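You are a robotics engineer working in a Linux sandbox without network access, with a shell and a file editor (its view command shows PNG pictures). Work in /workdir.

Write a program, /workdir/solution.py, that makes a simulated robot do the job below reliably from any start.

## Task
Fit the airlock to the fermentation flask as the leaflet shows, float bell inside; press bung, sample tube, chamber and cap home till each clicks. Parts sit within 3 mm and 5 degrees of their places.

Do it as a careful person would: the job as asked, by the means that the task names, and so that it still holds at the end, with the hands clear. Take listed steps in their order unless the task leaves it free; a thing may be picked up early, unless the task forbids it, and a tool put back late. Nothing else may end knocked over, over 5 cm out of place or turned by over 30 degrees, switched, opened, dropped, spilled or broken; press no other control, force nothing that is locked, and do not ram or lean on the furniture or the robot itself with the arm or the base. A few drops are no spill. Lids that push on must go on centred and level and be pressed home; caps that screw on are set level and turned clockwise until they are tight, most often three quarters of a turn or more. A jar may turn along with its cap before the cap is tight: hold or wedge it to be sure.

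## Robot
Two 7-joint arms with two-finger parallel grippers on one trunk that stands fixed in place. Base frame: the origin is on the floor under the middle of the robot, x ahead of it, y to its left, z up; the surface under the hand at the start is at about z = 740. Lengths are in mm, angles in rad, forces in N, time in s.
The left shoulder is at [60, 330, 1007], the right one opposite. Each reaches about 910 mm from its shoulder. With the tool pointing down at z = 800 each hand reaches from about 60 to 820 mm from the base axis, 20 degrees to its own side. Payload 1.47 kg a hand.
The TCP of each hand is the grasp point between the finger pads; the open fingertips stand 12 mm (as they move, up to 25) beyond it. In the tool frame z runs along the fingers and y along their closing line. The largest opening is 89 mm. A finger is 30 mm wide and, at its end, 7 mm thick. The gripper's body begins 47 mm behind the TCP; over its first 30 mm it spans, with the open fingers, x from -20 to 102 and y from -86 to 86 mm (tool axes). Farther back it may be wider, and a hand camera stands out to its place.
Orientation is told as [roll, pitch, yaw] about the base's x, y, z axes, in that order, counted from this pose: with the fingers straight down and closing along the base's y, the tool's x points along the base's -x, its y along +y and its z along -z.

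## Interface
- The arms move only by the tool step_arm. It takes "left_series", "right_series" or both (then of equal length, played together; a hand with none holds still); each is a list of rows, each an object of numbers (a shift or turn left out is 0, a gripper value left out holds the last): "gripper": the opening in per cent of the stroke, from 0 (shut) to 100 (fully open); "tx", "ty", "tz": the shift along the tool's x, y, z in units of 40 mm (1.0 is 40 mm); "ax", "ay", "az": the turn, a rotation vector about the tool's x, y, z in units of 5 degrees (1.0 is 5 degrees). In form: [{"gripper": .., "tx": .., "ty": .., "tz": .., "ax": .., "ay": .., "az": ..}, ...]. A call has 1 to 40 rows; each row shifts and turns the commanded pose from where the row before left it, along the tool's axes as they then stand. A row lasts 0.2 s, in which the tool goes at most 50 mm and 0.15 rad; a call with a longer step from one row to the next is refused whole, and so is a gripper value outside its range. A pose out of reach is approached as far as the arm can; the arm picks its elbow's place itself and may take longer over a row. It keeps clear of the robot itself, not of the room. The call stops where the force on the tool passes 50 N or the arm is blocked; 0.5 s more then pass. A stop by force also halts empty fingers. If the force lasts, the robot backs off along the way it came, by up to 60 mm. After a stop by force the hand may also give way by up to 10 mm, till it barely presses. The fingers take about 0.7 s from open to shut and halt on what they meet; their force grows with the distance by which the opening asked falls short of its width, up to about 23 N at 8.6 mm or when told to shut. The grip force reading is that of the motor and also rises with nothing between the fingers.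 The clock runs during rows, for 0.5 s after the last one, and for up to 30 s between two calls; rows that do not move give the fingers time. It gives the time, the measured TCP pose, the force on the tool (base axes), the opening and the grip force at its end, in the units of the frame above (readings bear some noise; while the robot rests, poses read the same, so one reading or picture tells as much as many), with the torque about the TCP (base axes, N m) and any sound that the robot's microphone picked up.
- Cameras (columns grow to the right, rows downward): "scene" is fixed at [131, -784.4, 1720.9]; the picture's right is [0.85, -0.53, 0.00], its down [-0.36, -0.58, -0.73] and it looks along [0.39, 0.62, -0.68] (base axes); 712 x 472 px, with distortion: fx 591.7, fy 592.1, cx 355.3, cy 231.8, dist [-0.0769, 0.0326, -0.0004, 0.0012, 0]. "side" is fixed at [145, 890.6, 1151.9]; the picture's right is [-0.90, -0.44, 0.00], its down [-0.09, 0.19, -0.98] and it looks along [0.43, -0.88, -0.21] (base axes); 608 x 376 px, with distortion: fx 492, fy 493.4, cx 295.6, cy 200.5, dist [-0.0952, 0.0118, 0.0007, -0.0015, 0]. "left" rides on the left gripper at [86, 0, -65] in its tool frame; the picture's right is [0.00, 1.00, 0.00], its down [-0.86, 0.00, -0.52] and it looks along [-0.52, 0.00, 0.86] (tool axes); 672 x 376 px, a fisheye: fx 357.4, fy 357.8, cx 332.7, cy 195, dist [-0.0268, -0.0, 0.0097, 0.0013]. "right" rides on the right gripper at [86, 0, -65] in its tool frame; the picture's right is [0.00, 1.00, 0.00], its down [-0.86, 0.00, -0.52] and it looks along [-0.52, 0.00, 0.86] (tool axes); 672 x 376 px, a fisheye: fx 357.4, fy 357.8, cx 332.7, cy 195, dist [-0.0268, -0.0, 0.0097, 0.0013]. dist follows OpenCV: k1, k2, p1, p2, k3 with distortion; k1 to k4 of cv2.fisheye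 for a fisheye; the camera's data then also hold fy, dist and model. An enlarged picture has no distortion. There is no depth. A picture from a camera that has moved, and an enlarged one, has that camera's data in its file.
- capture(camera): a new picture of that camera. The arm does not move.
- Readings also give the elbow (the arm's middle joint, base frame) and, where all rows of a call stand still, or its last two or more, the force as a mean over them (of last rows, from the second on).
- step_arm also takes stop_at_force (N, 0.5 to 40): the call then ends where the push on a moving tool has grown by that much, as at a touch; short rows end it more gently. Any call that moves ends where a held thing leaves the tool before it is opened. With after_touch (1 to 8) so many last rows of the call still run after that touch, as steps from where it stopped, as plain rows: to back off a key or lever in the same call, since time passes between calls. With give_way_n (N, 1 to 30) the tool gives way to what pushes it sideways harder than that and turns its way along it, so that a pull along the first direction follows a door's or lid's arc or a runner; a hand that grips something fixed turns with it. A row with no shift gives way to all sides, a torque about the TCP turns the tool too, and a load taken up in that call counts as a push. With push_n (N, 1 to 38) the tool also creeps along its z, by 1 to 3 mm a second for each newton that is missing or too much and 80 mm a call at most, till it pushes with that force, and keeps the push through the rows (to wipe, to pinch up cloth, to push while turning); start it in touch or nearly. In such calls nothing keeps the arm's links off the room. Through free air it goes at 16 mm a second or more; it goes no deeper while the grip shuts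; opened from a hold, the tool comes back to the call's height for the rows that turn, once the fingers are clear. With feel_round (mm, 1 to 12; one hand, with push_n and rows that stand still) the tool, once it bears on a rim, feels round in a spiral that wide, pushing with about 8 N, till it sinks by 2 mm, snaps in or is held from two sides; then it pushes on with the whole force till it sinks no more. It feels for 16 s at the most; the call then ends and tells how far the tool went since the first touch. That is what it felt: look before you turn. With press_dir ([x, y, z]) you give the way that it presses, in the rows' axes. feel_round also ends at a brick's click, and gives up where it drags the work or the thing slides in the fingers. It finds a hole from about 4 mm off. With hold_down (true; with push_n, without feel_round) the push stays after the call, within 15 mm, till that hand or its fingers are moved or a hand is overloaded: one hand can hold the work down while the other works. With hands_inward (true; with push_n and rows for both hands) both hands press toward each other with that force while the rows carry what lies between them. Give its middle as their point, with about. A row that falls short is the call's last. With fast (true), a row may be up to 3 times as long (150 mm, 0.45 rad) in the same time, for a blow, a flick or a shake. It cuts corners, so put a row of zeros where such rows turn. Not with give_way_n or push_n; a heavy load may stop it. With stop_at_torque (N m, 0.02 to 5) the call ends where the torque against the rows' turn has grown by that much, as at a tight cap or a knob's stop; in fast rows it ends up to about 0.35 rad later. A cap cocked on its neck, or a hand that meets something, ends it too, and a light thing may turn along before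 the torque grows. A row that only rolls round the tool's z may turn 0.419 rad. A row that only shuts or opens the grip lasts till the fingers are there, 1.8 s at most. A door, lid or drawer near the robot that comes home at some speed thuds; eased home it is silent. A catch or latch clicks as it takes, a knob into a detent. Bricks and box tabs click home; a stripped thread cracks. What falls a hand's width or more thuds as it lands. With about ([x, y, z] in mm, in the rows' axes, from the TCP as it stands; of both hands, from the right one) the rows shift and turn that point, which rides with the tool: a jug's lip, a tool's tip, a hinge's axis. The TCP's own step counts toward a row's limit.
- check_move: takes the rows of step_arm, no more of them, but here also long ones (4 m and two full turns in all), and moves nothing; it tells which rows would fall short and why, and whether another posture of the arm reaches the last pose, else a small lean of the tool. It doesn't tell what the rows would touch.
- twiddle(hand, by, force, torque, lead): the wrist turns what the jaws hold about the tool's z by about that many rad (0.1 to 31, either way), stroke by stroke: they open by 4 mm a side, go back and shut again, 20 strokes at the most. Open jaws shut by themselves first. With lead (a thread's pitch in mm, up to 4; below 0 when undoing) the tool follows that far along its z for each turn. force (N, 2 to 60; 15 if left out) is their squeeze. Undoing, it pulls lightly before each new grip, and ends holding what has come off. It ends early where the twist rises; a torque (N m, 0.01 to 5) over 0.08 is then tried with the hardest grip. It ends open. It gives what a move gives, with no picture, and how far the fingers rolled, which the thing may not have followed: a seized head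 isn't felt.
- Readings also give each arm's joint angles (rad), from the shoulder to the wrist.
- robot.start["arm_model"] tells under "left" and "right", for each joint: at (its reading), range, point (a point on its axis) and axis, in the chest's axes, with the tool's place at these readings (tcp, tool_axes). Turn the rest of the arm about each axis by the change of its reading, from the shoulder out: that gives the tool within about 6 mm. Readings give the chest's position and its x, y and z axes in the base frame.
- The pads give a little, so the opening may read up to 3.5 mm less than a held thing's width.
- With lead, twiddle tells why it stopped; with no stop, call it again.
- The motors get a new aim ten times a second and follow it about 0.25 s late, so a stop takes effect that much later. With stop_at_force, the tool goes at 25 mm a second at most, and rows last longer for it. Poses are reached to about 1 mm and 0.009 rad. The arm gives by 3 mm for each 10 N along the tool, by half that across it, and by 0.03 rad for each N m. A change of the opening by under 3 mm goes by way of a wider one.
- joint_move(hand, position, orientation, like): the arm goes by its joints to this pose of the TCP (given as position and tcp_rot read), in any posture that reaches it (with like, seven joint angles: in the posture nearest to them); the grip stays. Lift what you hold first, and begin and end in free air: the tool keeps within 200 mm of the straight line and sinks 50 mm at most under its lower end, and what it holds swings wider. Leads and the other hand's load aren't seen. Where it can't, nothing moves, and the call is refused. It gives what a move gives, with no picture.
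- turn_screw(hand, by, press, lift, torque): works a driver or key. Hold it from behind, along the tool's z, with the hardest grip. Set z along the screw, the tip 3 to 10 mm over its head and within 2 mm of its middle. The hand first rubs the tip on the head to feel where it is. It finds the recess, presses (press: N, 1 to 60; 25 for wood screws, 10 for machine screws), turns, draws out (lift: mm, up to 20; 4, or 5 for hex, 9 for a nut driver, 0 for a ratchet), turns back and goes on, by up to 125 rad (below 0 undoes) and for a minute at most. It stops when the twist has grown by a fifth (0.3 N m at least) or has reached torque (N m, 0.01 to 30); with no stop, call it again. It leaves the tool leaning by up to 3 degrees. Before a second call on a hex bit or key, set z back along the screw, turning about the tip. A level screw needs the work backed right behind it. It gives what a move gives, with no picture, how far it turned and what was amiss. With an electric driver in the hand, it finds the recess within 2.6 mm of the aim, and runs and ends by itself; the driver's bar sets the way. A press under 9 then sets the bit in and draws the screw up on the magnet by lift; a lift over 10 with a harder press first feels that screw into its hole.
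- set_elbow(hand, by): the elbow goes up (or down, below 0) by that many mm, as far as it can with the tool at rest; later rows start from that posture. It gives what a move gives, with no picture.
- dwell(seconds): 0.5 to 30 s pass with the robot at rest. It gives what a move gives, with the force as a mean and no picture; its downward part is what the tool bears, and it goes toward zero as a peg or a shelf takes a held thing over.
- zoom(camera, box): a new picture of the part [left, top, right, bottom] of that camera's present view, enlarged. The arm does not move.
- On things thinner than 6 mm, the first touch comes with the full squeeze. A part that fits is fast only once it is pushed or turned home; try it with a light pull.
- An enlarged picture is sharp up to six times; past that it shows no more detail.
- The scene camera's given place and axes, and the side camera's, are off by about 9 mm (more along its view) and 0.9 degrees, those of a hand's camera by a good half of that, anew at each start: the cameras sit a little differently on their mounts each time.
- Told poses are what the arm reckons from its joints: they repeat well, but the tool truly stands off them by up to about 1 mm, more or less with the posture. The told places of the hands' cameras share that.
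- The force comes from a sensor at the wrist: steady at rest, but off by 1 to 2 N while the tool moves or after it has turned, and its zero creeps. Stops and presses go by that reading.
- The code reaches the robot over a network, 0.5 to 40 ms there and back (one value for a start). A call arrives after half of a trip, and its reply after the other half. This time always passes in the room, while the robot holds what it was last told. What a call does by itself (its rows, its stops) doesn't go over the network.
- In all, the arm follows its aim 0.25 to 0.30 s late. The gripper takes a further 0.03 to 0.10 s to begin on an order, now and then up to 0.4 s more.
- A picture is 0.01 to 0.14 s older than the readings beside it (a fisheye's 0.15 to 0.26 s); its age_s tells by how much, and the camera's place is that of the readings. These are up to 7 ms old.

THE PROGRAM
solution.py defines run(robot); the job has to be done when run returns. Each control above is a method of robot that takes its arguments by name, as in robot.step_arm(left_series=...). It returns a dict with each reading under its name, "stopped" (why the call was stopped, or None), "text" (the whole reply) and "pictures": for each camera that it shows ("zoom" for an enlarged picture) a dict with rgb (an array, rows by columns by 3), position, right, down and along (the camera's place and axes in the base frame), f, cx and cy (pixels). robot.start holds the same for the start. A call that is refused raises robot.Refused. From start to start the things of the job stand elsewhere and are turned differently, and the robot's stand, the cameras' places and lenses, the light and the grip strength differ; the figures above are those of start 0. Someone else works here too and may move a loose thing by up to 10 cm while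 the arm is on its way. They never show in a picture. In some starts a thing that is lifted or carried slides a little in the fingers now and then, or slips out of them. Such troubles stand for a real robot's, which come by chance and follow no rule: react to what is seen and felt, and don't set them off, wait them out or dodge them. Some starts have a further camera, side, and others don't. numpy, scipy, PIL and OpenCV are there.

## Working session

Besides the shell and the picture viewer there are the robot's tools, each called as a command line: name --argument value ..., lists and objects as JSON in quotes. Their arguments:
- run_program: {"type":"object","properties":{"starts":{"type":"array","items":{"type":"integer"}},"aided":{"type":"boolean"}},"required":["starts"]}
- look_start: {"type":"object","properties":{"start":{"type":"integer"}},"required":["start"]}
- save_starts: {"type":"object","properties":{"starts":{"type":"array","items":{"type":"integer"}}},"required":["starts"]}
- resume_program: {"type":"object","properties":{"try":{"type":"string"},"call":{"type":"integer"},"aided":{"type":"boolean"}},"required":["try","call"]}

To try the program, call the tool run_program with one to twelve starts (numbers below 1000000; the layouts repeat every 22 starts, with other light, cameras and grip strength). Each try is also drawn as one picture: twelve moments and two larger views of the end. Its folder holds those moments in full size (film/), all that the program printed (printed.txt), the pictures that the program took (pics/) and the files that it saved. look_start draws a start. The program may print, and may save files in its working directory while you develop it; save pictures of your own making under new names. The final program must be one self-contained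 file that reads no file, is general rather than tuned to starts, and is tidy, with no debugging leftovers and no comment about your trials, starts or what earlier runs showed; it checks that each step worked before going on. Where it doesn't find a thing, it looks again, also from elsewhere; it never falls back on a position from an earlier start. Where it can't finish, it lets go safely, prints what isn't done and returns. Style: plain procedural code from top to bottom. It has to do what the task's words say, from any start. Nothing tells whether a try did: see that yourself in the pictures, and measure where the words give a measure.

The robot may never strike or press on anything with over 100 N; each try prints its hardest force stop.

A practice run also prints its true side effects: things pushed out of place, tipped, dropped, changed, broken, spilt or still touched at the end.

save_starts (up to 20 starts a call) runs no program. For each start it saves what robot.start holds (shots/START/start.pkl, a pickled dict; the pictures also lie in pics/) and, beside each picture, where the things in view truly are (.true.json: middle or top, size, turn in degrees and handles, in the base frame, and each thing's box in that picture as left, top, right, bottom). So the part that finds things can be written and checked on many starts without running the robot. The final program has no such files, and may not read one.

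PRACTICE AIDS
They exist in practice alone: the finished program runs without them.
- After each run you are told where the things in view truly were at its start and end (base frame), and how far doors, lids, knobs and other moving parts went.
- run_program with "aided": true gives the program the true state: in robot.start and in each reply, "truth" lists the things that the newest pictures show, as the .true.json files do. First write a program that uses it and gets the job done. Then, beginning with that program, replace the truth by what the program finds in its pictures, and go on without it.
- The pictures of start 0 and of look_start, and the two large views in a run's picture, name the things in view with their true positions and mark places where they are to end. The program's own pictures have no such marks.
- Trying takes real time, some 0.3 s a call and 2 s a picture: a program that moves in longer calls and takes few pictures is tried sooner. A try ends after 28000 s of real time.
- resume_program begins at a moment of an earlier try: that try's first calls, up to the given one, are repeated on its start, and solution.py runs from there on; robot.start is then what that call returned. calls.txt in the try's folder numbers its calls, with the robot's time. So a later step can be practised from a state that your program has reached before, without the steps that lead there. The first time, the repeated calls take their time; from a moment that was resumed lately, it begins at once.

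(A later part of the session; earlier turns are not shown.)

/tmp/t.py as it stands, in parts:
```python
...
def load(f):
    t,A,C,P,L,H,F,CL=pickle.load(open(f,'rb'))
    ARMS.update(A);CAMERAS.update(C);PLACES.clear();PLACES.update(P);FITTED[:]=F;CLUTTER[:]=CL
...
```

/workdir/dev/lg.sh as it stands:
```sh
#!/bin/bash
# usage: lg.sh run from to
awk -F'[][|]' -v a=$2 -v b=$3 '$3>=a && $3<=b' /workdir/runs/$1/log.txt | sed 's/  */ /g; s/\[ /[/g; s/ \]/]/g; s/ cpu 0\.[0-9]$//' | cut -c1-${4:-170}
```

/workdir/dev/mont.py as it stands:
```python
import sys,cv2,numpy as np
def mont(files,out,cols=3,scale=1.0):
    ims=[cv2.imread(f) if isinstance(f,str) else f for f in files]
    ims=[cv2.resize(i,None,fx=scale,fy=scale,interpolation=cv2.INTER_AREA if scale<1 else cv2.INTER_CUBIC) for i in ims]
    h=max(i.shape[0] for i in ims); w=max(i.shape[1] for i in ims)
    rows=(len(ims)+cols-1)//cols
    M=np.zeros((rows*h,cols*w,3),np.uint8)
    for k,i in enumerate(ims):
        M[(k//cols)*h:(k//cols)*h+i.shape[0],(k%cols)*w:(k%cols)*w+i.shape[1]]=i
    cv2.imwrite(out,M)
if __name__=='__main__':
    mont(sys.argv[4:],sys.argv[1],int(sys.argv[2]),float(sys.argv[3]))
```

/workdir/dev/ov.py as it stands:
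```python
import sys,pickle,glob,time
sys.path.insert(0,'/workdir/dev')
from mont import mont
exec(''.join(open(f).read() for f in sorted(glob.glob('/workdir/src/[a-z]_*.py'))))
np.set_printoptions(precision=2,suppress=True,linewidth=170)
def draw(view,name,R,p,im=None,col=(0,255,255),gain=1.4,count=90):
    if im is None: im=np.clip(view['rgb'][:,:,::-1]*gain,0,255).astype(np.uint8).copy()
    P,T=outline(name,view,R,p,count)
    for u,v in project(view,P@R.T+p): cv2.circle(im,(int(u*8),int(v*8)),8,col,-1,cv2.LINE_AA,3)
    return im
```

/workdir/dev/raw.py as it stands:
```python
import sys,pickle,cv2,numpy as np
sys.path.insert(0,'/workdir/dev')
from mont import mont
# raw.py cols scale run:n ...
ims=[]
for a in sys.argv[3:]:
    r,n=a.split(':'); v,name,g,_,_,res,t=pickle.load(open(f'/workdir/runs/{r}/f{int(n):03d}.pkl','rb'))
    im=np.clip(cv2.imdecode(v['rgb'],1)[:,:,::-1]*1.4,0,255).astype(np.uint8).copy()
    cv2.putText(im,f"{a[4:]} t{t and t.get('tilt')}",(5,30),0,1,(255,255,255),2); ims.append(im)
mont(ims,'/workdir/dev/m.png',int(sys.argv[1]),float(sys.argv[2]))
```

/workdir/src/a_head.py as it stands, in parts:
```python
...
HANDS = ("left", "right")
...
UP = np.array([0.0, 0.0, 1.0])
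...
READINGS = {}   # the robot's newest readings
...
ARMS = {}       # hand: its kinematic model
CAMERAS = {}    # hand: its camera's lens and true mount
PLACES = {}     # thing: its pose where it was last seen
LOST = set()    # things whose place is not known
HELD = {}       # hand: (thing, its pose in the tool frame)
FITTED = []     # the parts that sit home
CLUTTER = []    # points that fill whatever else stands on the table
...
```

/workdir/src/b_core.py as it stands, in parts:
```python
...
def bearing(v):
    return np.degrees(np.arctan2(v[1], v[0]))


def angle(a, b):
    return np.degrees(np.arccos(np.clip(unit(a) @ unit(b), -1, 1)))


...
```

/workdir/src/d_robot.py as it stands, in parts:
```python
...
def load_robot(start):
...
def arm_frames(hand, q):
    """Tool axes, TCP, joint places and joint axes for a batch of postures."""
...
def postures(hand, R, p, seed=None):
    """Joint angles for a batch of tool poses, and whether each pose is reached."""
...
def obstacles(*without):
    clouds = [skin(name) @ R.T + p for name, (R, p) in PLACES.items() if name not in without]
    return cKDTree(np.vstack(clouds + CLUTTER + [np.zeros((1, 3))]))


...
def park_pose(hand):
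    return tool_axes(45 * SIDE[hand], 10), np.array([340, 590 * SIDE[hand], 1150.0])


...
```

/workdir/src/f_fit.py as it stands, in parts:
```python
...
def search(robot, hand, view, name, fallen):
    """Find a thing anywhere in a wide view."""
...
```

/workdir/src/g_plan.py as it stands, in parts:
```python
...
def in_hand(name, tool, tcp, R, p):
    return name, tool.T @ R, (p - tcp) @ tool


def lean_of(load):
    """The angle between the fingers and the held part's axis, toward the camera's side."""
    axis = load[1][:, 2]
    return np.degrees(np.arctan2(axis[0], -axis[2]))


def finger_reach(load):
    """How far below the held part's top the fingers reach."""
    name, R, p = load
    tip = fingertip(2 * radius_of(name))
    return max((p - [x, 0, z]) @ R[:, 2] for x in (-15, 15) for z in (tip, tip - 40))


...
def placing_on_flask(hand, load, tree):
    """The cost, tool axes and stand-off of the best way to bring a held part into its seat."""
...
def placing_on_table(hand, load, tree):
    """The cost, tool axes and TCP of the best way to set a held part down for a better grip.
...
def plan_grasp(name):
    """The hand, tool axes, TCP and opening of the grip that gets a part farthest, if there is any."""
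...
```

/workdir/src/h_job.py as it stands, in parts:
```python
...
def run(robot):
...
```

```bash
cd /workdir && for r in runs/021_start*; do echo "== $r"; grep -n "SHORT\|TROUBLE\|plan_grasp\|END" $r/log.txt | sed 's/  */ /g' | cut -c1-330 | awk '/SHORT/{c++; if(c>6) next} {print}' | grep -B2 -A1 SHORT | head -30; done
```

```text
== runs/021_start0
== runs/021_start1
== runs/021_start2
== runs/021_start4
131:[310|202] TROUBLE in pick_up the chamber is not where it was
136:[322|209] plan_grasp ['chamber'] -> right az 164 tilt 31 lean 60 reach 42 open 53 cpu 5.2
153:[371|236] SHORT ['right hand out of reach, approached as far as the arm can: row 19 (row 19: the arm is stretched; short by 4.0 mm and 0.0 rad)']
155:[372|237] SHORT ['right hand out of reach, approached as far as the arm can: row 4 (row 4: the arm is stretched; short by 5.0 mm and 0.0 rad)']
157:[373|238] SHORT ['right hand out of reach, approached as far as the arm can: row 1 (row 1: the arm is stretched; short by 12.0 mm and 0.0 rad)']
159:[374|239] SHORT ['right hand out of reach, approached as far as the arm can: row 1 (row 1: the arm is stretched; short by 11.0 mm and 0.0 rad)']
161:[375|240] SHORT ['right hand out of reach, approached as far as the arm can: row 1 (row 1: the arm is stretched; short by 10.0 mm and 0.0 rad)']
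163:[376|241] SHORT ['right hand out of reach, approached as far as the arm can: row 1 (row 1: the arm is stretched; short by 9.0 mm and 0.0 rad)']
165:[376|241] TROUBLE in line_up the arm does not reach its aim
== runs/021_start6
350:[988|545] TROUBLE in lay_down stopped in row 15 (right hand): the held thing left the tool; the commanded pose is now the measured one
353:[997|550] plan_grasp ['bell'] -> left az -80 tilt 50 lean -40 reach 24 open 39 cpu 26.1
364:[1058|567] SHORT ['left hand out of reach, approached as far as the arm can: row 22 (row 22: joint 1 at its end (1 is at the shoulder); short by 4.0 mm and 0.052 rad)']
365:[1061|570] SHORT ['left hand out of reach, approached as far as the arm can: row 1 (row 1: joint 1 at its end (1 is at the shoulder); short by 4.0 mm and 0.035 rad)']
367:[1062|571] SHORT ['left hand out of reach, approached as far as the arm can: row 1 (row 1: joint 1 at its end (1 is at the shoulder); short by 4.0 mm and 0.035 rad)']
371:[1065|574] SHORT ['left hand out of reach, approached as far as the arm can: row 2 (row 2: joint 1 at its end (1 is at the shoulder); short by 5.0 mm and 0.017 rad)']
373:[1067|576] SHORT ['left hand out of reach, approached as far as the arm can: row 3 (row 3: joint 1 at its end (1 is at the shoulder); short by 10.0 mm and 0.0 rad)']
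375:[1068|577] SHORT ['left hand out of reach, approached as far as the arm can: row 1 (row 1: joint 1 at its end (1 is at the shoulder); short by 6.0 mm and 0.0 rad)']
387:[1080|590] plan_grasp ['bell'] -> left az 50 tilt 48 lean -40 reach 24 open 39 cpu 24.8
== runs/021_start7
269:[625|386] plan_grasp ['bell'] -> right az -21 tilt 20 lean 20 reach 10 open 39 cpu 4.7
285:[674|413] plan_grasp ['bell'] -> right az -23 tilt 56 lean -30 reach 21 open 39 cpu 30.2
286:[708|415] SHORT ['right hand out of reach, approached as far as the arm can: row 16 (row 16: the arm would meet the other arm; short by 11.0 mm and 0.105 rad)']
287:[708|415] TROUBLE in pick_up the arm does not reach its aim
288:[710|416] plan_grasp ['bell'] -> right az -23 tilt 56 lean -30 reach 21 open 39 cpu 29.9
289:[742|418] SHORT ['right hand out of reach, approached as far as the arm can: row 2 (row 2: the arm would meet the other arm; short by 9.0 mm and 0.07 rad)']
290:[742|418] TROUBLE in pick_up the arm does not reach its aim
291:[742|418] plan_grasp ['bell'] -> right az -23 tilt 56 lean -30 reach 21 open 39 cpu 29.7
292:[773|420] SHORT ['right hand out of reach, approached as far as the arm can: row 2 (row 2: the arm would meet the other arm; short by 8.0 mm and 0.052 rad)']
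293:[773|420] TROUBLE in pick_up the arm does not reach its aim
294:[773|420] plan_grasp ['bell'] -> right az -23 tilt 56 lean -30 reach 21 open 39 cpu 31.1
295:[805|422] SHORT ['right hand out of reach, approached as far as the arm can: row 1 (row 1: the arm would meet the other arm; short by 4.0 mm and 0.035 rad)']
296:[805|422] TROUBLE in pick_up the arm does not reach its aim
297:[805|422] plan_grasp ['bell'] -> right az -23 tilt 56 lean -30 reach 21 open 39 cpu 30.5
298:[836|424] SHORT ['right hand out of reach, approached as far as the arm can: row 1 (row 1: the arm would meet the other arm; short by 4.0 mm and 0.035 rad)']
299:[836|424] TROUBLE in pick_up the arm does not reach its aim
300:[836|424] plan_grasp ['bell'] -> right az -23 tilt 56 lean -30 reach 21 open 39 cpu 25.1
301:[863|426] SHORT ['right hand out of reach, approached as far as the arm can: row 1 (row 1: the arm would meet the other arm; short by 4.0 mm and 0.035 rad)']
302:[863|426] TROUBLE in pick_up the arm does not reach its aim
```

```bash
cd /workdir && dev/lg.sh 021_start7 400 420 200; tail -n +412 runs/021_start7/calls.txt | head -8 | cut -c1-400; dev/lg.sh 021_start6 545 580 220; dev/lg.sh 021_start4 230 250 200; python3 - <<'E'
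import pickle,numpy as np
s=pickle.load(open('/workdir/shots/0/start.pkl','rb'))
np.set_printoptions(precision=2,suppress=True)
for h in('left','right'):
    m=s['arm_model'][h]; print(h); print(np.array(m['range'])); print(np.array(m['point'])); print(np.array(m['axis'])); print(m['at'])
E
```

```text
[658|402] top [695.2 33. 825.9] F [-0.1 -0.1 -0.5] 20.9
[658|403] fit144 bell 0.85 n280 [695.4 32.9 825.8] d[0.2 -0.1 -0.1] tilt 0.6 err [-0.8 -0.2 0.3] tilt 0
[658|403] pick_up ['bell', 'right'] -> cpu 1.2
[662|405] FORCED DROP bell [485.7 142.3 913.1] lean 15
[663|406] HEARD thud
[674|412] fit145 bell 0.88 n318 [327.4 224.4 749.3] d[-19. 8.2 9.3] tilt 86.4 err [-0.6 -0.6 -1.8] tilt 89
[674|413] fit146 bell 0.87 n318 [327.2 224.5 748.9] d[-0.2 0.1 -0.4] tilt 86.2 err [-0.8 -0.4 -2.2] tilt 89
[674|413] plan_grasp ['bell'] -> right az -23 tilt 56 lean -30 reach 21 open 39 cpu 30.2
[708|415] SHORT ['right hand out of reach, approached as far as the arm can: row 16 (row 16: the arm would meet the other arm; short by 11.0 mm and 0.105 rad)']
[708|415] TROUBLE in pick_up the arm does not reach its aim
[710|416] plan_grasp ['bell'] -> right az -23 tilt 56 lean -30 reach 21 open 39 cpu 29.9
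[742|418] SHORT ['right hand out of reach, approached as far as the arm can: row 2 (row 2: the arm would meet the other arm; short by 9.0 mm and 0.07 rad)']
[742|418] TROUBLE in pick_up the arm does not reach its aim
[742|418] plan_grasp ['bell'] -> right az -23 tilt 56 lean -30 reach 21 open 39 cpu 29.7
[773|420] SHORT ['right hand out of reach, approached as far as the arm can: row 2 (row 2: the arm would meet the other arm; short by 8.0 mm and 0.052 rad)']
[773|420] TROUBLE in pick_up the arm does not reach its aim
[773|420] plan_grasp ['bell'] -> right az -23 tilt 56 lean -30 reach 21 open 39 cpu 31.1
412 673.6 s zoom
413 673.9 s zoom
414 704.6 s step_arm
415 708.5 s step_arm
416 709.8 s step_arm
417 740.5 s step_arm
418 741.5 s step_arm
419 772.0 s step_arm
[988|545] STOP stopped in row 15 (right hand): the held thing left the tool; the commanded pose [-1.5 -0.7 -1.4] [-0.8 2.3 -1.9]
[988|545] TROUBLE in lay_down stopped in row 15 (right hand): the held thing left the tool; the commanded pose is now the measured one
[997|549] fit178 bell 0.78 n330 [406.6 114.2 751.4] d[-2. -1.1 0.9] tilt 90.4 err [-0.3 -0.1 1.5] tilt 89
[997|550] fit179 bell 0.78 n330 [406.5 114.5 751.1] d[0. 0.3 0.6] tilt 90.4 err [-0.3 0.3 1.2] tilt 89
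[997|550] plan_grasp ['bell'] -> left az -80 tilt 50 lean -40 reach 24 open 39 cpu 26.1
[1036|555] fit180 stand 0.99 n296 [619.8 -245.8 874.] d[0.7 -0.6 0.1] tilt 0.0
[1043|558] fit181 bell 0.85 n325 [406.8 114.4 749.6] d[0.3 -0.1 -0.9] tilt 88.3 err [-0.1 0.2 -0.9] tilt 89
[1046|559] tcp [402.5 137.2 787.5] miss [-0.1 -0.2 0.] F [0.3 0.1 0.] q [1.8 -1.1 -2. 2.7 -1.2 0.1 -0.7]
[1046|560] fit182 bell 0.73 n326 [406.6 114.8 750.1] d[-0.1 -0.2 -1.4] tilt 88.3 err [-0.2 0.6 -0.4] tilt 89
[1048|561] tcp [406.4 118.7 771.] miss [0.5 -0.2 0.2] F [-0.2 0.3 0.2] q [2. -1.1 -2.1 2.6 -1.2 0. -0.6]
[1048|562] fit183 bell 0.71 n282 [406. 114.7 750.7] d[-0.6 -0.2 -0.8] tilt 88.1 err [-0.8 0.5 0.1] tilt 89
[1048|563] tcp [404.9 118.5 771.] miss [-0.5 -0. 0.] F [0. -0.1 -0.2] q [2. -1. -2.1 2.6 -1.3 -0. -0.5]
[1052|565] top [406.3 113.6 801.6] F [-0.1 -0.3 0.] 20.9
[1052|566] fit184 bell 0.72 n217 [405.9 113.3 800.4] d[-0.5 -0.3 -1.2] tilt 88.5 err [-0.3 0.3 -0.1] tilt 88
[1052|566] pick_up ['bell', 'left'] -> cpu 1.0
[1058|567] SHORT ['left hand out of reach, approached as far as the arm can: row 22 (row 22: joint 1 at its end (1 is at the shoulder); short by 4.0 mm and 0.052 rad)']
[1061|570] SHORT ['left hand out of reach, approached as far as the arm can: row 1 (row 1: joint 1 at its end (1 is at the shoulder); short by 4.0 mm and 0.035 rad)']
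[1061|570] top [455.9 87. 825.8] F [-1.7 0.3 0.9] 20.9
[1062|571] SHORT ['left hand out of reach, approached as far as the arm can: row 1 (row 1: joint 1 at its end (1 is at the shoulder); short by 4.0 mm and 0.035 rad)']
[1062|571] top [456.5 87.8 826.1] F [-1.4 0.2 0.8] 20.9
[1063|572] top [457.6 89.6 825.9] F [-1.7 0.4 0.9] 20.9
[1064|573] top [458.8 91.4 827.2] F [-1.6 0.2 0.6] 20.9
[1065|574] SHORT ['left hand out of reach, approached as far as the arm can: row 2 (row 2: joint 1 at its end (1 is at the shoulder); short by 5.0 mm and 0.017 rad)']
[1065|574] top [459.4 92. 822.5] F [0.1 0.2 -0.1] 20.9
[1067|576] SHORT ['left hand out of reach, approached as far as the arm can: row 3 (row 3: joint 1 at its end (1 is at the shoulder); short by 10.0 mm and 0.0 rad)']
[1067|576] lay_down ['left'] ->
[1068|577] SHORT ['left hand out of reach, approached as far as the arm can: row 1 (row 1: joint 1 at its end (1 is at the shoulder); short by 6.0 mm and 0.0 rad)']
[1069|578] SHORT ['left hand out of reach, approached as far as the arm can: row 2 (row 2: joint 1 at its end (1 is at the shoulder); short by 14.0 mm and 0.0 rad)']
[1070|579] SHORT ['left hand out of reach, approached as far as the arm can: row 2 (row 2: joint 1 at its end (1 is at the shoulder); short by 24.0 mm and 0.017 rad)']
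[1071|580] SHORT ['left hand out of reach, approached as far as the arm can: row 2 (row 2: joint 1 at its end (1 is at the shoulder); short by 14.0 mm and 0.0 rad)']
[364|230] top [695. 250.4 1059.8] F [1. 0.4 -2.] 34.0
[364|231] fit74 chamber 0.90 n482 [695. 250.4 1059.8] d[0. -0.1 -0.] tilt 0.1 err [0.1 -0.6 -0.2] tilt 0
[364|232] fit75 bung 0.83 n192 [674. 365.3 920.2] d[0.5 5.3 -0.3] tilt 0.3 err [-0.1 -0.7 -0.8] tilt 0
[366|233] top [695.5 255.3 1059.1] F [0. 0.2 -0.3] 34.0
[366|234] fit76 chamber 0.88 n482 [695.5 255.3 1059.1] d[-0. -0. 0.] tilt 0.0 err [0.6 -0.8 -0.9] tilt 0
[366|235] fit77 bung 0.83 n179 [673.9 365.2 920.2] d[-0.1 -0. 0.] tilt 0.4 err [-0.2 -0.8 -0.8] tilt 0
[371|236] SHORT ['right hand out of reach, approached as far as the arm can: row 19 (row 19: the arm is stretched; short by 4.0 mm and 0.0 rad)']
[371|236] top [672. 339. 1058.7] F [-0.1 -0.2 0.] 34.0
[372|237] SHORT ['right hand out of reach, approached as far as the arm can: row 4 (row 4: the arm is stretched; short by 5.0 mm and 0.0 rad)']
[372|237] top [668.9 344.3 1046.8] F [0.1 0.2 -0.1] 34.0
[373|238] SHORT ['right hand out of reach, approached as far as the arm can: row 1 (row 1: the arm is stretched; short by 12.0 mm and 0.0 rad)']
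[373|238] top [666.9 348.4 1037.3] F [0. 0.1 -0.1] 34.0
[374|239] SHORT ['right hand out of reach, approached as far as the arm can: row 1 (row 1: the arm is stretched; short by 11.0 mm and 0.0 rad)']
[374|239] top [666. 349.4 1035.2] F [0. 0.1 -0.1] 34.0
[375|240] SHORT ['right hand out of reach, approached as far as the arm can: row 1 (row 1: the arm is stretched; short by 10.0 mm and 0.0 rad)']
[375|240] top [665.8 349.2 1035.2] F [0. -0.1 -0.2] 34.0
[376|241] SHORT ['right hand out of reach, approached as far as the arm can: row 1 (row 1: the arm is stretched; short by 9.0 mm and 0.0 rad)']
[376|241] top [665.3 350.9 1031.8] F [0. 0.4 -0.3] 34.0
[376|241] TROUBLE in line_up the arm does not reach its aim
[384|244] top [466.2 66.9 808.9] F [0. -0.5 0.8] 34.0
[387|245] top [466.5 67.5 758.2] F [0. 0. 0.] 34.0
[390|247] lay_down ['right'] ->
[394|250] fit78 chamber 0.07 n657 [616.9 -126.6 961.1] d[-9.6 -10.3 0.] tilt 0.1 err [184.8 -156.6 151.1] tilt 90
left
[[-3.05  3.05]
 [-2.02  2.06]
 [-3.05  3.05]
 [-0.05  3.16]
 [-3.05  3.05]
 [-1.66  3.11]
 [-3.05  3.05]]
[[ 60.  330.    0. ]
 [ 60.  330.    0. ]
 [  2.5 278.  282.5]
 [ 45.4 304.9 296.2]
 [340.5 493.4 322.7]
 [340.5 493.4 322.7]
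 [404.1 535.  225.8]]
[[ 0.    0.   -1.  ]
 [-0.67  0.74  0.  ]
 [ 0.2   0.18 -0.96]
 [-0.54  0.84  0.04]
 [-0.83 -0.54  0.15]
 [-0.55  0.84  0.  ]
 [ 0.   -0.    1.  ]]
[-0.73531, -0.26808, 0.16912, 1.982, 0.04433, 1.42384, 2.56249]
right
[[-3.05  3.05]
 [-2.02  2.06]
 [-3.05  3.05]
 [-0.05  3.16]
 [-3.05  3.05]
 [-1.66  3.11]
 [-3.05  3.05]]
[[  60.  -330.     0. ]
 [  60.  -330.     0. ]
 [  19.2 -508.4  228.8]
 [  59.6 -485.9  253.6]
 [ 334.7 -294.   357.7]
 [ 334.7 -294.   357.7]
 [ 392.7 -244.8  260.7]]
[[ 0.    0.    1.  ]
 [-0.97  0.22  0.  ]
 [-0.14 -0.61  0.78]
 [-0.62  0.67  0.41]
 [ 0.76  0.64  0.1 ]
 [-0.65  0.76 -0.  ]
 [ 0.   -0.   -1.  ]]
[1.34565, -0.67457, -0.71576, 2.00538, -0.42551, 1.66958, -2.43613]
```

```bash
cd /workdir && python3 dev/raw.py 4 .5 021_start0:102 021_start0:105 021_start0:118 021_start6:165 021_start1:94 021_start1:96 021_start1:87 021_start1:89 021_start0:110 021_start0:116 021_start6:160 021_start6:163; cat > dev/t.py <<'E'
exec(open('/workdir/dev/ov.py').read())
s=pickle.load(open('/workdir/shots/0/start.pkl','rb')); load_robot(s)
for q4 in np.arange(0,1.3,.1):
    q=np.array([[0,0,0,q4,0,0,0]]); j=arm_frames('right',q)[2][0]; print(round(q4,1),np.linalg.norm(j[5]-j[0]).round(1))
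for h in HANDS:
    R,p=park_pose(h); q=postures(h,R[None],p[None])[0]; print(q,arm_frames(h,q)[2])
E
python3 dev/t.py
```

```text
0.0 636.1
0.1 641.7
0.2 645.7
0.3 648.1
0.4 648.9
0.5 648.1
0.6 645.7
0.7 641.6
0.8 636.0
0.9 628.8
1.0 620.1
1.1 609.8
1.2 598.0
[[-0.74 -0.44 -0.    1.99 -0.01  1.42  0.04]] [[[  59.9   330.1  1007.2 ]
  [  59.9   330.1  1007.2 ]
  [ -31.25  246.22 1272.67]
  [   3.72  278.41 1294.86]
  [ 254.48  509.12 1379.78]
  [ 254.48  509.12 1379.78]
  [ 321.5   571.61 1297.51]]]
[[-0.74 -0.44 -0.    1.99 -0.01  1.42  0.04]] [[[  59.9  -329.9  1007.2 ]
  [  59.9  -329.9  1007.2 ]
  [ -31.21 -246.06 1272.74]
  [   3.82 -278.19 1294.94]
  [ 254.45 -509.1  1379.87]
  [ 254.45 -509.1  1379.87]
  [ 321.53 -571.66 1297.52]]]
```

View /workdir/dev/m.png

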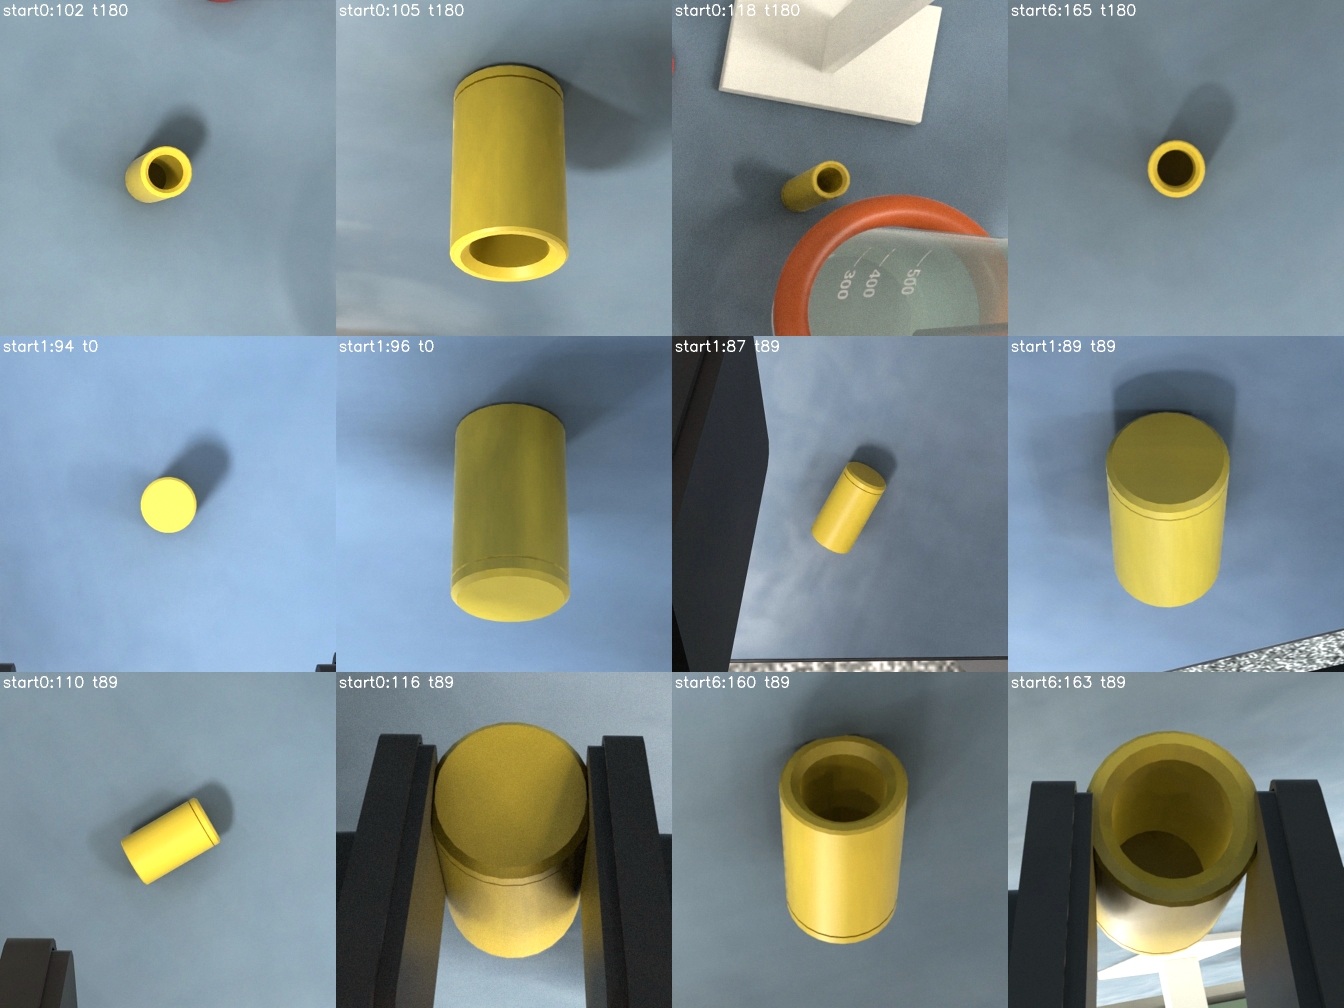

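```bash
cd /workdir && dev/lg.sh 021_start6 0 400 170 | grep -v "fit[0-9]* \(flask\|stand\)" | grep -n "tube\|TROUBLE\|HEARD\|STOP\|top " | sed -n 18,120p
```

```text
80:[296|157] top [700.9 39.4 922.9] F [-0.2 0.4 1.8] 51.3
81:[297|158] top [701. 39.4 922.9] F [-0.4 0.2 4.3] 51.3
82:[298|159] top [701.1 39.3 922.8] F [-0.9 0.2 5.4] 51.3
83:[299|160] top [701.3 39.2 922.8] F [-1.4 0.6 7.7] 51.3
84:[300|161] top [701.5 39. 922.7] F [-2. 1. 8.8] 51.3
85:[301|162] top [701.2 39.1 922.7] F [0.2 0.1 9.] 51.3
86:[302|163] HEARD snap
87:[302|163] top [701.3 39. 921.8] F [-2.5 1.3 11.5] 51.3
91:[305|166] plan_grasp ['tube'] -> right az -82 tilt 30 lean 30 reach 19 open 30 cpu 2.5
92:[326|175] fit49 tube 0.95 n196 [631.7 -211.3 897.1] d[0.9 3. 0.] tilt 0.0 err [-0.3 -0.3 0.1] tilt 0
94:[329|177] fit50 tube 0.73 n237 [631.5 -212.4 897.1] d[-0.2 -1.1 0.] tilt 0.2 err [-0.7 -1.4 0.1] tilt 0
96:[331|179] fit51 tube 0.70 n253 [631.8 -210.6 897.5] d[0.3 1.8 0.3] tilt 0.1 err [-0.3 0.3 0.5] tilt 0
98:[341|184] top [631.9 -212.3 1043.5] F [-0.2 0. -0.7] 12.5
99:[341|185] fit52 tube 0.80 n300 [631.7 -213.3 1044.1] d[-0.2 -1. 0.6] tilt 0.3 err [-0.3 0.1 1.1] tilt 0
100:[341|185] pick_up ['tube', 'right'] -> cpu 1.2
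101:[347|187] FORCED DROP tube [519.3 -179.5 934.8] lean 34
102:[348|188] HEARD thud
103:[354|192] fit53 tube 0.12 n383 [622. -207.1 896.6] d[-8.7 4.7 -0.] tilt 0.1 err [93.1 -10.2 79.6] tilt 88
104:[354|193] fit54 tube 0.87 n903 [561. -260.6 747.] d[-0.6 0.2 0.2] tilt 88.9 err [-0.2 0.7 0.6] tilt 88
105:[354|194] fit55 tube 0.62 n903 [561.1 -260.8 746.9] d[0.1 -0.1 0.3] tilt 88.7 err [0.1 0.7 0.2] tilt 88
106:[354|194] plan_grasp ['tube'] -> right az -64 tilt 51 lean 140 reach 42 open 30 cpu 1.3
107:[366|201] fit58 tube 0.75 n676 [562.4 -261.3 747.2] d[1.2 -0.5 0.5] tilt 88.3 err [1.3 0.1 0.1] tilt 88
109:[369|203] fit59 tube 0.87 n430 [561.9 -260.4 747.7] d[-0.4 0.9 0.5] tilt 88.6 err [-0.4 0.4 0.9] tilt 88
111:[371|205] fit60 tube 0.95 n292 [562.6 -261.2 747.1] d[0.6 -0.6 0.4] tilt 89.0 err [0.4 -0.4 0.8] tilt 88
113:[379|212] top [562.6 -261.3 796.] F [0.2 0. -0.3] 0.0
114:[380|214] TROUBLE in pick_up the tube is not in the fingers
115:[388|218] fit61 tube 0.15 n256 [638.6 -205.1 896.6] d[7.6 6.3 0.] tilt 0.0 err [107.5 -1.1 79.6] tilt 88
116:[388|219] fit62 tube 0.85 n867 [561.2 -268.8 746.6] d[8.4 -21. -0.1] tilt 88.7 err [0.6 0.8 -0.] tilt 88
117:[388|220] fit63 tube 0.69 n924 [561.8 -268.5 747.2] d[0.6 0.3 0.5] tilt 89.6 err [0.7 1. 1.7] tilt 88
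118:[388|220] plan_grasp ['tube'] -> right az 115 tilt 30 lean -120 reach 33 open 30
119:[401|227] fit66 tube 0.82 n585 [567. -281.4 740.9] d[5.3 -12.9 -5.5] tilt 82.6 err [5.7 -12.8 -13.4] tilt 88
121:[404|229] fit67 tube 0.79 n547 [569.3 -284.9 741.8] d[2.3 -3.5 0.9] tilt 79.6 err [8.5 -16.7 -16.2] tilt 88
122:[406|230] STOP stopped in row 6 (right hand): the force on the tool changed by as much as was a [-0.3 0.1 1.1] [-1.2 0.9 1.3]
124:[406|230] TROUBLE in pick_up the hand met something on its way to the tube
125:[417|234] fit68 tube 0.21 n295 [622.1 -201.6 896.7] d[-8.9 9.8 -0.] tilt 0.8 err [92.1 2. 79.7] tilt 88
126:[417|235] fit69 tube 0.85 n860 [562.5 -267.9 747.] d[0.9 -0. 0.3] tilt 89.6 err [0.8 1.2 1.6] tilt 88
127:[417|236] fit70 tube 0.81 n857 [560.6 -268.6 746.6] d[-1.9 -0.8 0.2] tilt 89.1 err [-0.9 0.6 0.4] tilt 88
128:[417|236] plan_grasp ['tube'] -> right az -65 tilt 51 lean 140 reach 42 open 30 cpu 1.4
129:[428|243] fit73 tube 0.78 n678 [562.2 -269.5 746.5] d[1.7 -0.8 -0.] tilt 88.3 err [0.8 -0.3 -0.7] tilt 88
131:[431|245] fit74 tube 0.86 n444 [562.2 -269.9 747.3] d[0.2 -0.8 -0.1] tilt 88.5 err [0.8 -0.7 0.4] tilt 88
133:[433|247] fit75 tube 0.91 n287 [561.6 -269.9 746.6] d[-0.7 0.2 -0.2] tilt 88.7 err [0. -0.7 -0.1] tilt 88
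135:[438|250] top [561.6 -268.7 796.8] F [0.1 0.1 0.1] 0.0
136:[439|252] TROUBLE in pick_up the tube is not in the fingers
137:[447|256] fit76 tube 0.14 n255 [638.6 -205. 896.7] d[8.1 6.2 -0.] tilt 0.0 err [106.6 3. 79.7] tilt 88
138:[447|257] fit77 tube 0.84 n924 [563.8 -272.5 747.3] d[9.1 -20.7 0.5] tilt 90.0 err [-0.1 0. 2.2] tilt 88
139:[447|258] fit78 tube 0.71 n924 [564. -272.3 746.9] d[0.2 0.3 0.7] tilt 90.0 err [-0.1 0.1 1.9] tilt 88
140:[447|258] plan_grasp ['tube'] -> right az 117 tilt 30 lean -120 reach 33 open 21
141:[459|265] fit81 tube 0.69 n574 [564.6 -273.6 747.3] d[0.6 -1.3 1.1] tilt 88.4 err [0.1 -1.4 0.3] tilt 88
143:[462|267] fit82 tube 0.73 n545 [564.3 -273.3 747.2] d[-0.5 0.8 0.2] tilt 88.6 err [-0.1 -1. 0.4] tilt 88
145:[464|269] fit83 tube 0.84 n459 [564.9 -273.6 747.4] d[0.2 0.7 0.6] tilt 87.4 err [0.5 -1.3 -0.9] tilt 88
147:[473|276] top [561.3 -266.2 798.6] F [-0.3 0.2 -0.3] 12.2
148:[473|277] fit84 tube 0.83 n465 [562.9 -271.7 797.2] d[1.6 -5.5 -1.5] tilt 88.2 err [-0.3 0.7 0.9] tilt 89
149:[473|277] pick_up ['tube', 'right'] -> cpu 1.3
150:[483|280] STOP stopped in row 13 (right hand): the force on the tool changed by as much as was [-0.2 0.3 0.9] [0.2 0.4 0.3]
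151:[483|280] top [500. 161.4 748.1] F [0.2 0.4 0.3] 12.2
153:[493|285] fit85 tube 0.25 n585 [629.5 -221. 896.7] d[-1.4 -9.8 0.] tilt 0.1 err [197.4 -401.1 79.7] tilt 89
154:[493|286] fit86 tube 0.75 n902 [508. 157.5 747.] d[28.2 -11.1 0.3] tilt 89.3 err [6.7 -3.1 1.2] tilt 89
155:[493|287] fit87 tube 0.56 n902 [507.3 158.1 746.6] d[-0.7 0.6 0.1] tilt 89.4 err [6. -2.3 0.8] tilt 89
156:[493|287] plan_grasp ['tube'] -> left az -16 tilt 29 lean 60 reach 35 open 30 cpu 2.1
157:[513|294] fit89 tube 0.91 n472 [500.9 160.8 747.2] d[-6.3 2.7 0.7] tilt 88.4 err [-0.5 -0.2 0.1] tilt 89
159:[516|296] fit90 tube 0.77 n397 [501.2 160.8 747.8] d[0.4 0. 0.7] tilt 88.4 err [-0.2 -0.1 0.8] tilt 89
161:[518|298] fit91 tube 0.71 n338 [501.7 160.6 748.] d[2.1 -0.6 1.2] tilt 88.4 err [0.3 -0.3 1.] tilt 89
163:[527|305] top [498.9 161.6 797.3] F [-0.1 0.2 -0.3] 12.5
164:[527|306] fit92 tube 0.71 n320 [501.3 160.8 797.6] d[2.5 -0.8 0.3] tilt 88.8 err [0.1 -0.5 1.] tilt 89
165:[527|306] pick_up ['tube', 'left'] -> cpu 1.2
166:[533|308] fit93 tube 0.72 n307 [604.8 50. 1099.6] d[0.1 0.2 -0.5] tilt 2.1 err [-0.3 0.3 0.6] tilt 2
168:[534|310] top [604.5 51.8 1099.5] F [-0.4 0. -0.2] 12.2
169:[534|311] fit95 tube 0.62 n307 [604.5 51.9 1099.6] d[0. 0. 0.1] tilt 0.4 err [-0.2 0.5 0.6] tilt 0
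171:[539|313] top [695.5 51.5 1099.8] F [0. 0.4 0.] 12.2
172:[541|314] top [694.9 50.8 1067.7] F [0.2 0.1 -0.2] 12.2
173:[542|315] top [694.8 50.7 1069.1] F [-0.2 -0.6 0.3] 12.2
174:[543|316] top [694.5 52.1 1068.1] F [-0.2 -0.1 -0.3] 12.2
175:[544|317] top [695.9 51.6 1068.4] F [-0.1 -0.2 -0.2] 12.2
176:[545|318] top [695.1 51.1 1068.5] F [-0.1 -0.1 -0.2] 12.2
178:[552|319] top [694.6 51.3 957.1] F [1.8 0.4 2.] 12.2
179:[554|322] fit97 tube 0.80 n235 [695.4 51.1 944.5] d[0.4 -0.2 2.] tilt 0.1 err [-0.6 0.3 0.5] tilt 0
181:[562|326] fit98 tube 0.91 n261 [695.4 51.4 944.6] d[0. 0.3 0.1] tilt 0.1 err [-0.5 0.4 0.6] tilt 0
183:[567|329] HEARD snap
185:[570|332] fit99 tube 0.89 n261 [695.6 50.6 944.5] d[0.6 -0.7 2.1] tilt 0.1 err [-0.5 -0.4 1.5] tilt 0
186:[570|332] press_home ['tube'] ->
187:[570|332] assemble ['tube'] -> cpu 25.6
195:[603|352] top [606.6 -277.4 1004.1] F [0.5 -0.1 -0.2] 35.0
```

```bash
cd /workdir && cat > dev/st.py <<'E'
exec(open('/workdir/dev/ov.py').read())
def load_state(f):
    t,arms,cams,places,lost,held,fitted,clutter=pickle.load(open(f,'rb'))
    ARMS.update(arms); CAMERAS.update(cams); PLACES.clear(); PLACES.update(places); LOST.clear(); HELD.clear(); FITTED[:]=fitted; CLUTTER[:]=clutter
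    for h in HANDS:
        READINGS[h+'_opening']=60; READINGS[h+'_position']=park_pose(h)[1]; READINGS[h+'_tcp_rot']=Rotation.from_matrix(park_pose(h)[0]*[-1,1,-1]).as_euler('xyz')
def describe(name,r):
    if not r: return 'none'
    ld=in_hand(name,r[1],r[2],*PLACES[name]); tree=obstacles(name)
    return f"{r[0]} az {bearing(np.cross(UP,r[1][:,1])):.0f} tilt {angle(r[1][:,2],-UP):.0f} lean {lean_of(ld):.0f} reach {finger_reach(ld):.0f} open {r[3]:.0f} flask {placing_on_flask(r[0],ld,tree)[0]:.1f} table {placing_on_table(r[0],ld,tree)[0]:.1f}"
E
ls runs/021_start7/state* runs/021_start0/state* runs/021_start2/state*| tr '\n' ' '; cat > dev/t.py <<'E'
exec(open('/workdir/dev/st.py').read())
import cProfile,pstats
load_state('runs/021_start7/state418.pkl'); print(PLACES['bell'])
cProfile.run("r=plan_grasp('bell')",'/tmp/p'); print(describe('bell',r))
pstats.Stats('/tmp/p').sort_stats('cumtime').print_stats(22)
E
python3 dev/t.py | cut -c1-150
```

```text
runs/021_start0/state027.pkl runs/021_start0/state049.pkl runs/021_start0/state093.pkl runs/021_start0/state115.pkl runs/021_start0/state160.pkl runs/021_start0/state179.pkl runs/021_start0/state261.pkl runs/021_start0/state282.pkl runs/021_start0/state308.pkl runs/021_start0/state332.pkl runs/021_start0/state337.pkl runs/021_start2/state027.pkl runs/021_start2/state043.pkl runs/021_start2/state066.pkl runs/021_start2/state090.pkl runs/021_start2/state122.pkl runs/021_start2/state162.pkl runs/021_start2/state181.pkl runs/021_start2/state186.pkl runs/021_start7/state027.pkl runs/021_start7/state050.pkl runs/021_start7/state075.pkl runs/021_start7/state109.pkl runs/021_start7/state121.pkl runs/021_start7/state141.pkl runs/021_start7/state163.pkl runs/021_start7/state190.pkl runs/021_start7/state235.pkl runs/021_start7/state256.pkl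 runs/021_start7/state314.pkl runs/021_start7/state340.pkl runs/021_start7/state354.pkl runs/021_start7/state386.pkl runs/021_start7/state407.pkl runs/021_start7/state416.pkl runs/021_start7/state418.pkl runs/021_start7/state420.pkl runs/021_start7/state422.pkl runs/021_start7/state424.pkl runs/021_start7/state426.pkl runs/021_start7/state428.pkl runs/021_start7/state430.pkl runs/021_start7/state432.pkl runs/021_start7/state434.pkl (array([[-0.06, -0.4 , -0.92],
       [ 0.03, -0.92,  0.4 ],
       [-1.  ,  0.  ,  0.07]]), array([327.18, 224.5 , 748.94]))
right az -23 tilt 56 lean -30 reach 21 open 39 flask 1000.0 table 50.0
Wed Dec 23 03:01:24 2026    /tmp/p

         10852633 function calls (10852625 primitive calls) in 32.218 seconds

   Ordered by: cumulative time
   List reduced from 204 to 22 due to restriction <22>

   ncalls  tottime  percall  cumtime  percall filename:lineno(function)
        1    0.000    0.000   32.218   32.218 {built-in method builtins.exec}
        1    0.000    0.000   32.218   32.218 <string>:1(<module>)
        1    0.011    0.011   32.217   32.217 <string>:1155(plan_grasp)
      606    0.069    0.000   30.492    0.050 <string>:985(pose_costs)
      174    0.343    0.002   25.304    0.145 <string>:1084(placing_on_table)
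     5016   20.794    0.004   20.951    0.004 <string>:509(gap)
     1930    0.055    0.000   20.792    0.011 <string>:514(hand_gaps)
     1156    0.927    0.001    9.126    0.008 <string>:457(postures)
     1156    0.036    0.000    8.169    0.007 <string>:523(clearances)
    31212    2.957    0.000    3.769    0.000 <string>:445(arm_frames)
    28900    0.489    0.000    1.947    0.000 <string>:112(rotvec)
    19836    0.169    0.000    1.140    0.000 <string>:148(tool_axes)
      108    0.009    0.000    0.309    0.003 <string>:1120(grasps)
   168155    0.238    0.000    0.238    0.000 {method 'reduce' of 'numpy.ufunc' objects}
```

```bash
cd /workdir && grep -c joint_move runs/021_start*/calls.txt; cat > dev/t.py <<'E'
exec(open('/workdir/dev/st.py').read())
import re
for d in sorted(glob.glob('runs/02[01]_start*')):
    fs=sorted(glob.glob(d+'/state*'))
    if not fs: continue
    load_state(fs[0]); out=[]
    for l in open(d+'/log.txt'):
        m=re.search(r'\|(\d+)\].*tcp \[(.*?)\].* q \[(.*?)\]',l)
        if not m: continue
        p=np.array(m[2].split(),float); q=np.array(m[3].split(),float)
        h=min(HANDS,key=lambda h:np.linalg.norm(arm_frames(h,q[None])[1][0]-p))
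        R,pp,j,_=arm_frames(h,q[None]); q0,ok=postures(h,R,pp); j0=arm_frames(h,q0)[2]
        e=np.linalg.norm(j[0,3]-j0[0,3])
        if not out or int(m[1])-out[-1][0]>6: out.append((int(m[1]),h[0],round(e),q,q0[0]))
    print(d,[o[2] for o in out])
    for o in out:
        if o[2]>100: print('    ',*o)
E
python3 dev/t.py | cut -c1-190
```

```text
runs/021_start0/calls.txt:2
runs/021_start1/calls.txt:2
runs/021_start2/calls.txt:2
runs/021_start4/calls.txt:2
runs/021_start6/calls.txt:2
runs/021_start7/calls.txt:2
runs/020_start0 [13, 0, 1, 0]
runs/020_start1 [10]
runs/020_start2 [25, 4]
runs/020_start4 [0, 0, 13, 1, 6]
runs/020_start6 [0, 6, 13, 13, 13, 1, 6, 2]
runs/020_start7 [11, 22, 13, 0, 1, 0, 12, 0]
runs/021_start0 [65, 92, 46, 57, 0, 25, 10, 46, 59, 133]
     321 l 133 [ 0.   1.   1.   1.4 -0.8  1.5  0. ] [ 0.65  0.71 -0.    1.45 -0.07  1.27 -0.4 ]
runs/021_start1 [51, 11, 28, 7, 24, 7, 8, 31, 43, 92, 94, 72, 133, 54, 133, 54, 133, 62, 108, 68]
     363 r 133 [ 0.1  1.2  1.1  1.2 -0.5  1.4  1.2] [0.68 0.88 0.01 1.2  0.44 1.38 0.72]
     413 r 133 [ 0.1  1.2  1.1  1.2 -0.5  1.4  1.2] [0.68 0.88 0.01 1.2  0.44 1.38 0.72]
     464 r 133 [ 0.1  1.2  1.1  1.2 -0.5  1.4  1.2] [0.68 0.88 0.01 1.2  0.44 1.38 0.72]
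     511 r 108 [ 0.6  1.2  1.   1.1 -1.2  1.8 -0.5] [ 1.1   0.95 -0.01  1.16 -0.41  1.44 -0.77]
runs/021_start2 [92, 145, 134, 76, 90, 23]
     54 r 145 [-1.7 -1.5  2.   1.2  0.2  0.9  1.6] [ 0.88  1.12 -0.06  1.14 -1.08  1.18  2.13]
     77 r 134 [-1.7 -1.5  1.9  1.1  0.2  0.9  1.6] [ 0.92  1.11 -0.06  1.03 -1.15  1.2   2.11]
runs/021_start4 [56, 31, 39, 8, 36, 9, 2, 155, 109]
     295 l 155 [ 1.1  0.9 -1.   1.8  1.2  1.6  0.4] [0.3  0.58 0.01 1.86 0.64 1.14 0.69]
     327 l 109 [ 1.5  0.4 -1.3  2.3  0.6  0.8 -0. ] [0.23 0.11 0.   2.33 0.05 0.68 0.4 ]
runs/021_start6 [27, 60, 26, 25, 27, 8, 37, 8, 37, 9, 24, 46, 0, 57, 184, 96, 21, 12, 18, 326, 138, 30]
     430 l 184 [ 2.1 -0.7 -1.8  2.5 -1.7  1.3 -0.7] [ 0.23  0.19 -0.    2.5  -1.39  0.69 -0.71]
     559 l 326 [ 1.8 -1.1 -2.   2.7 -1.2  0.1 -0.7] [ 0.28  0.07 -0.02  2.66  1.65  0.77 -2.71]
     597 l 138 [ 1.8  0.7 -0.9  2.2 -0.4  0.8  2.2] [ 0.96  0.47 -0.01  2.14 -0.95  1.1   2.56]
runs/021_start7 [32, 242, 128, 25, 22, 91, 28, 10, 94, 71, 18]
     61 l 242 [-1.8 -1.6  1.8  1.5  0.6  1.2  1.6] [ 0.52  0.91 -0.03  1.48 -0.87  1.34  2.42]
     87 l 128 [-0.7  0.7  0.9  1.9 -0.3  0.7  1.8] [0.09 0.47 0.02 1.89 0.49 0.74 1.28]
```

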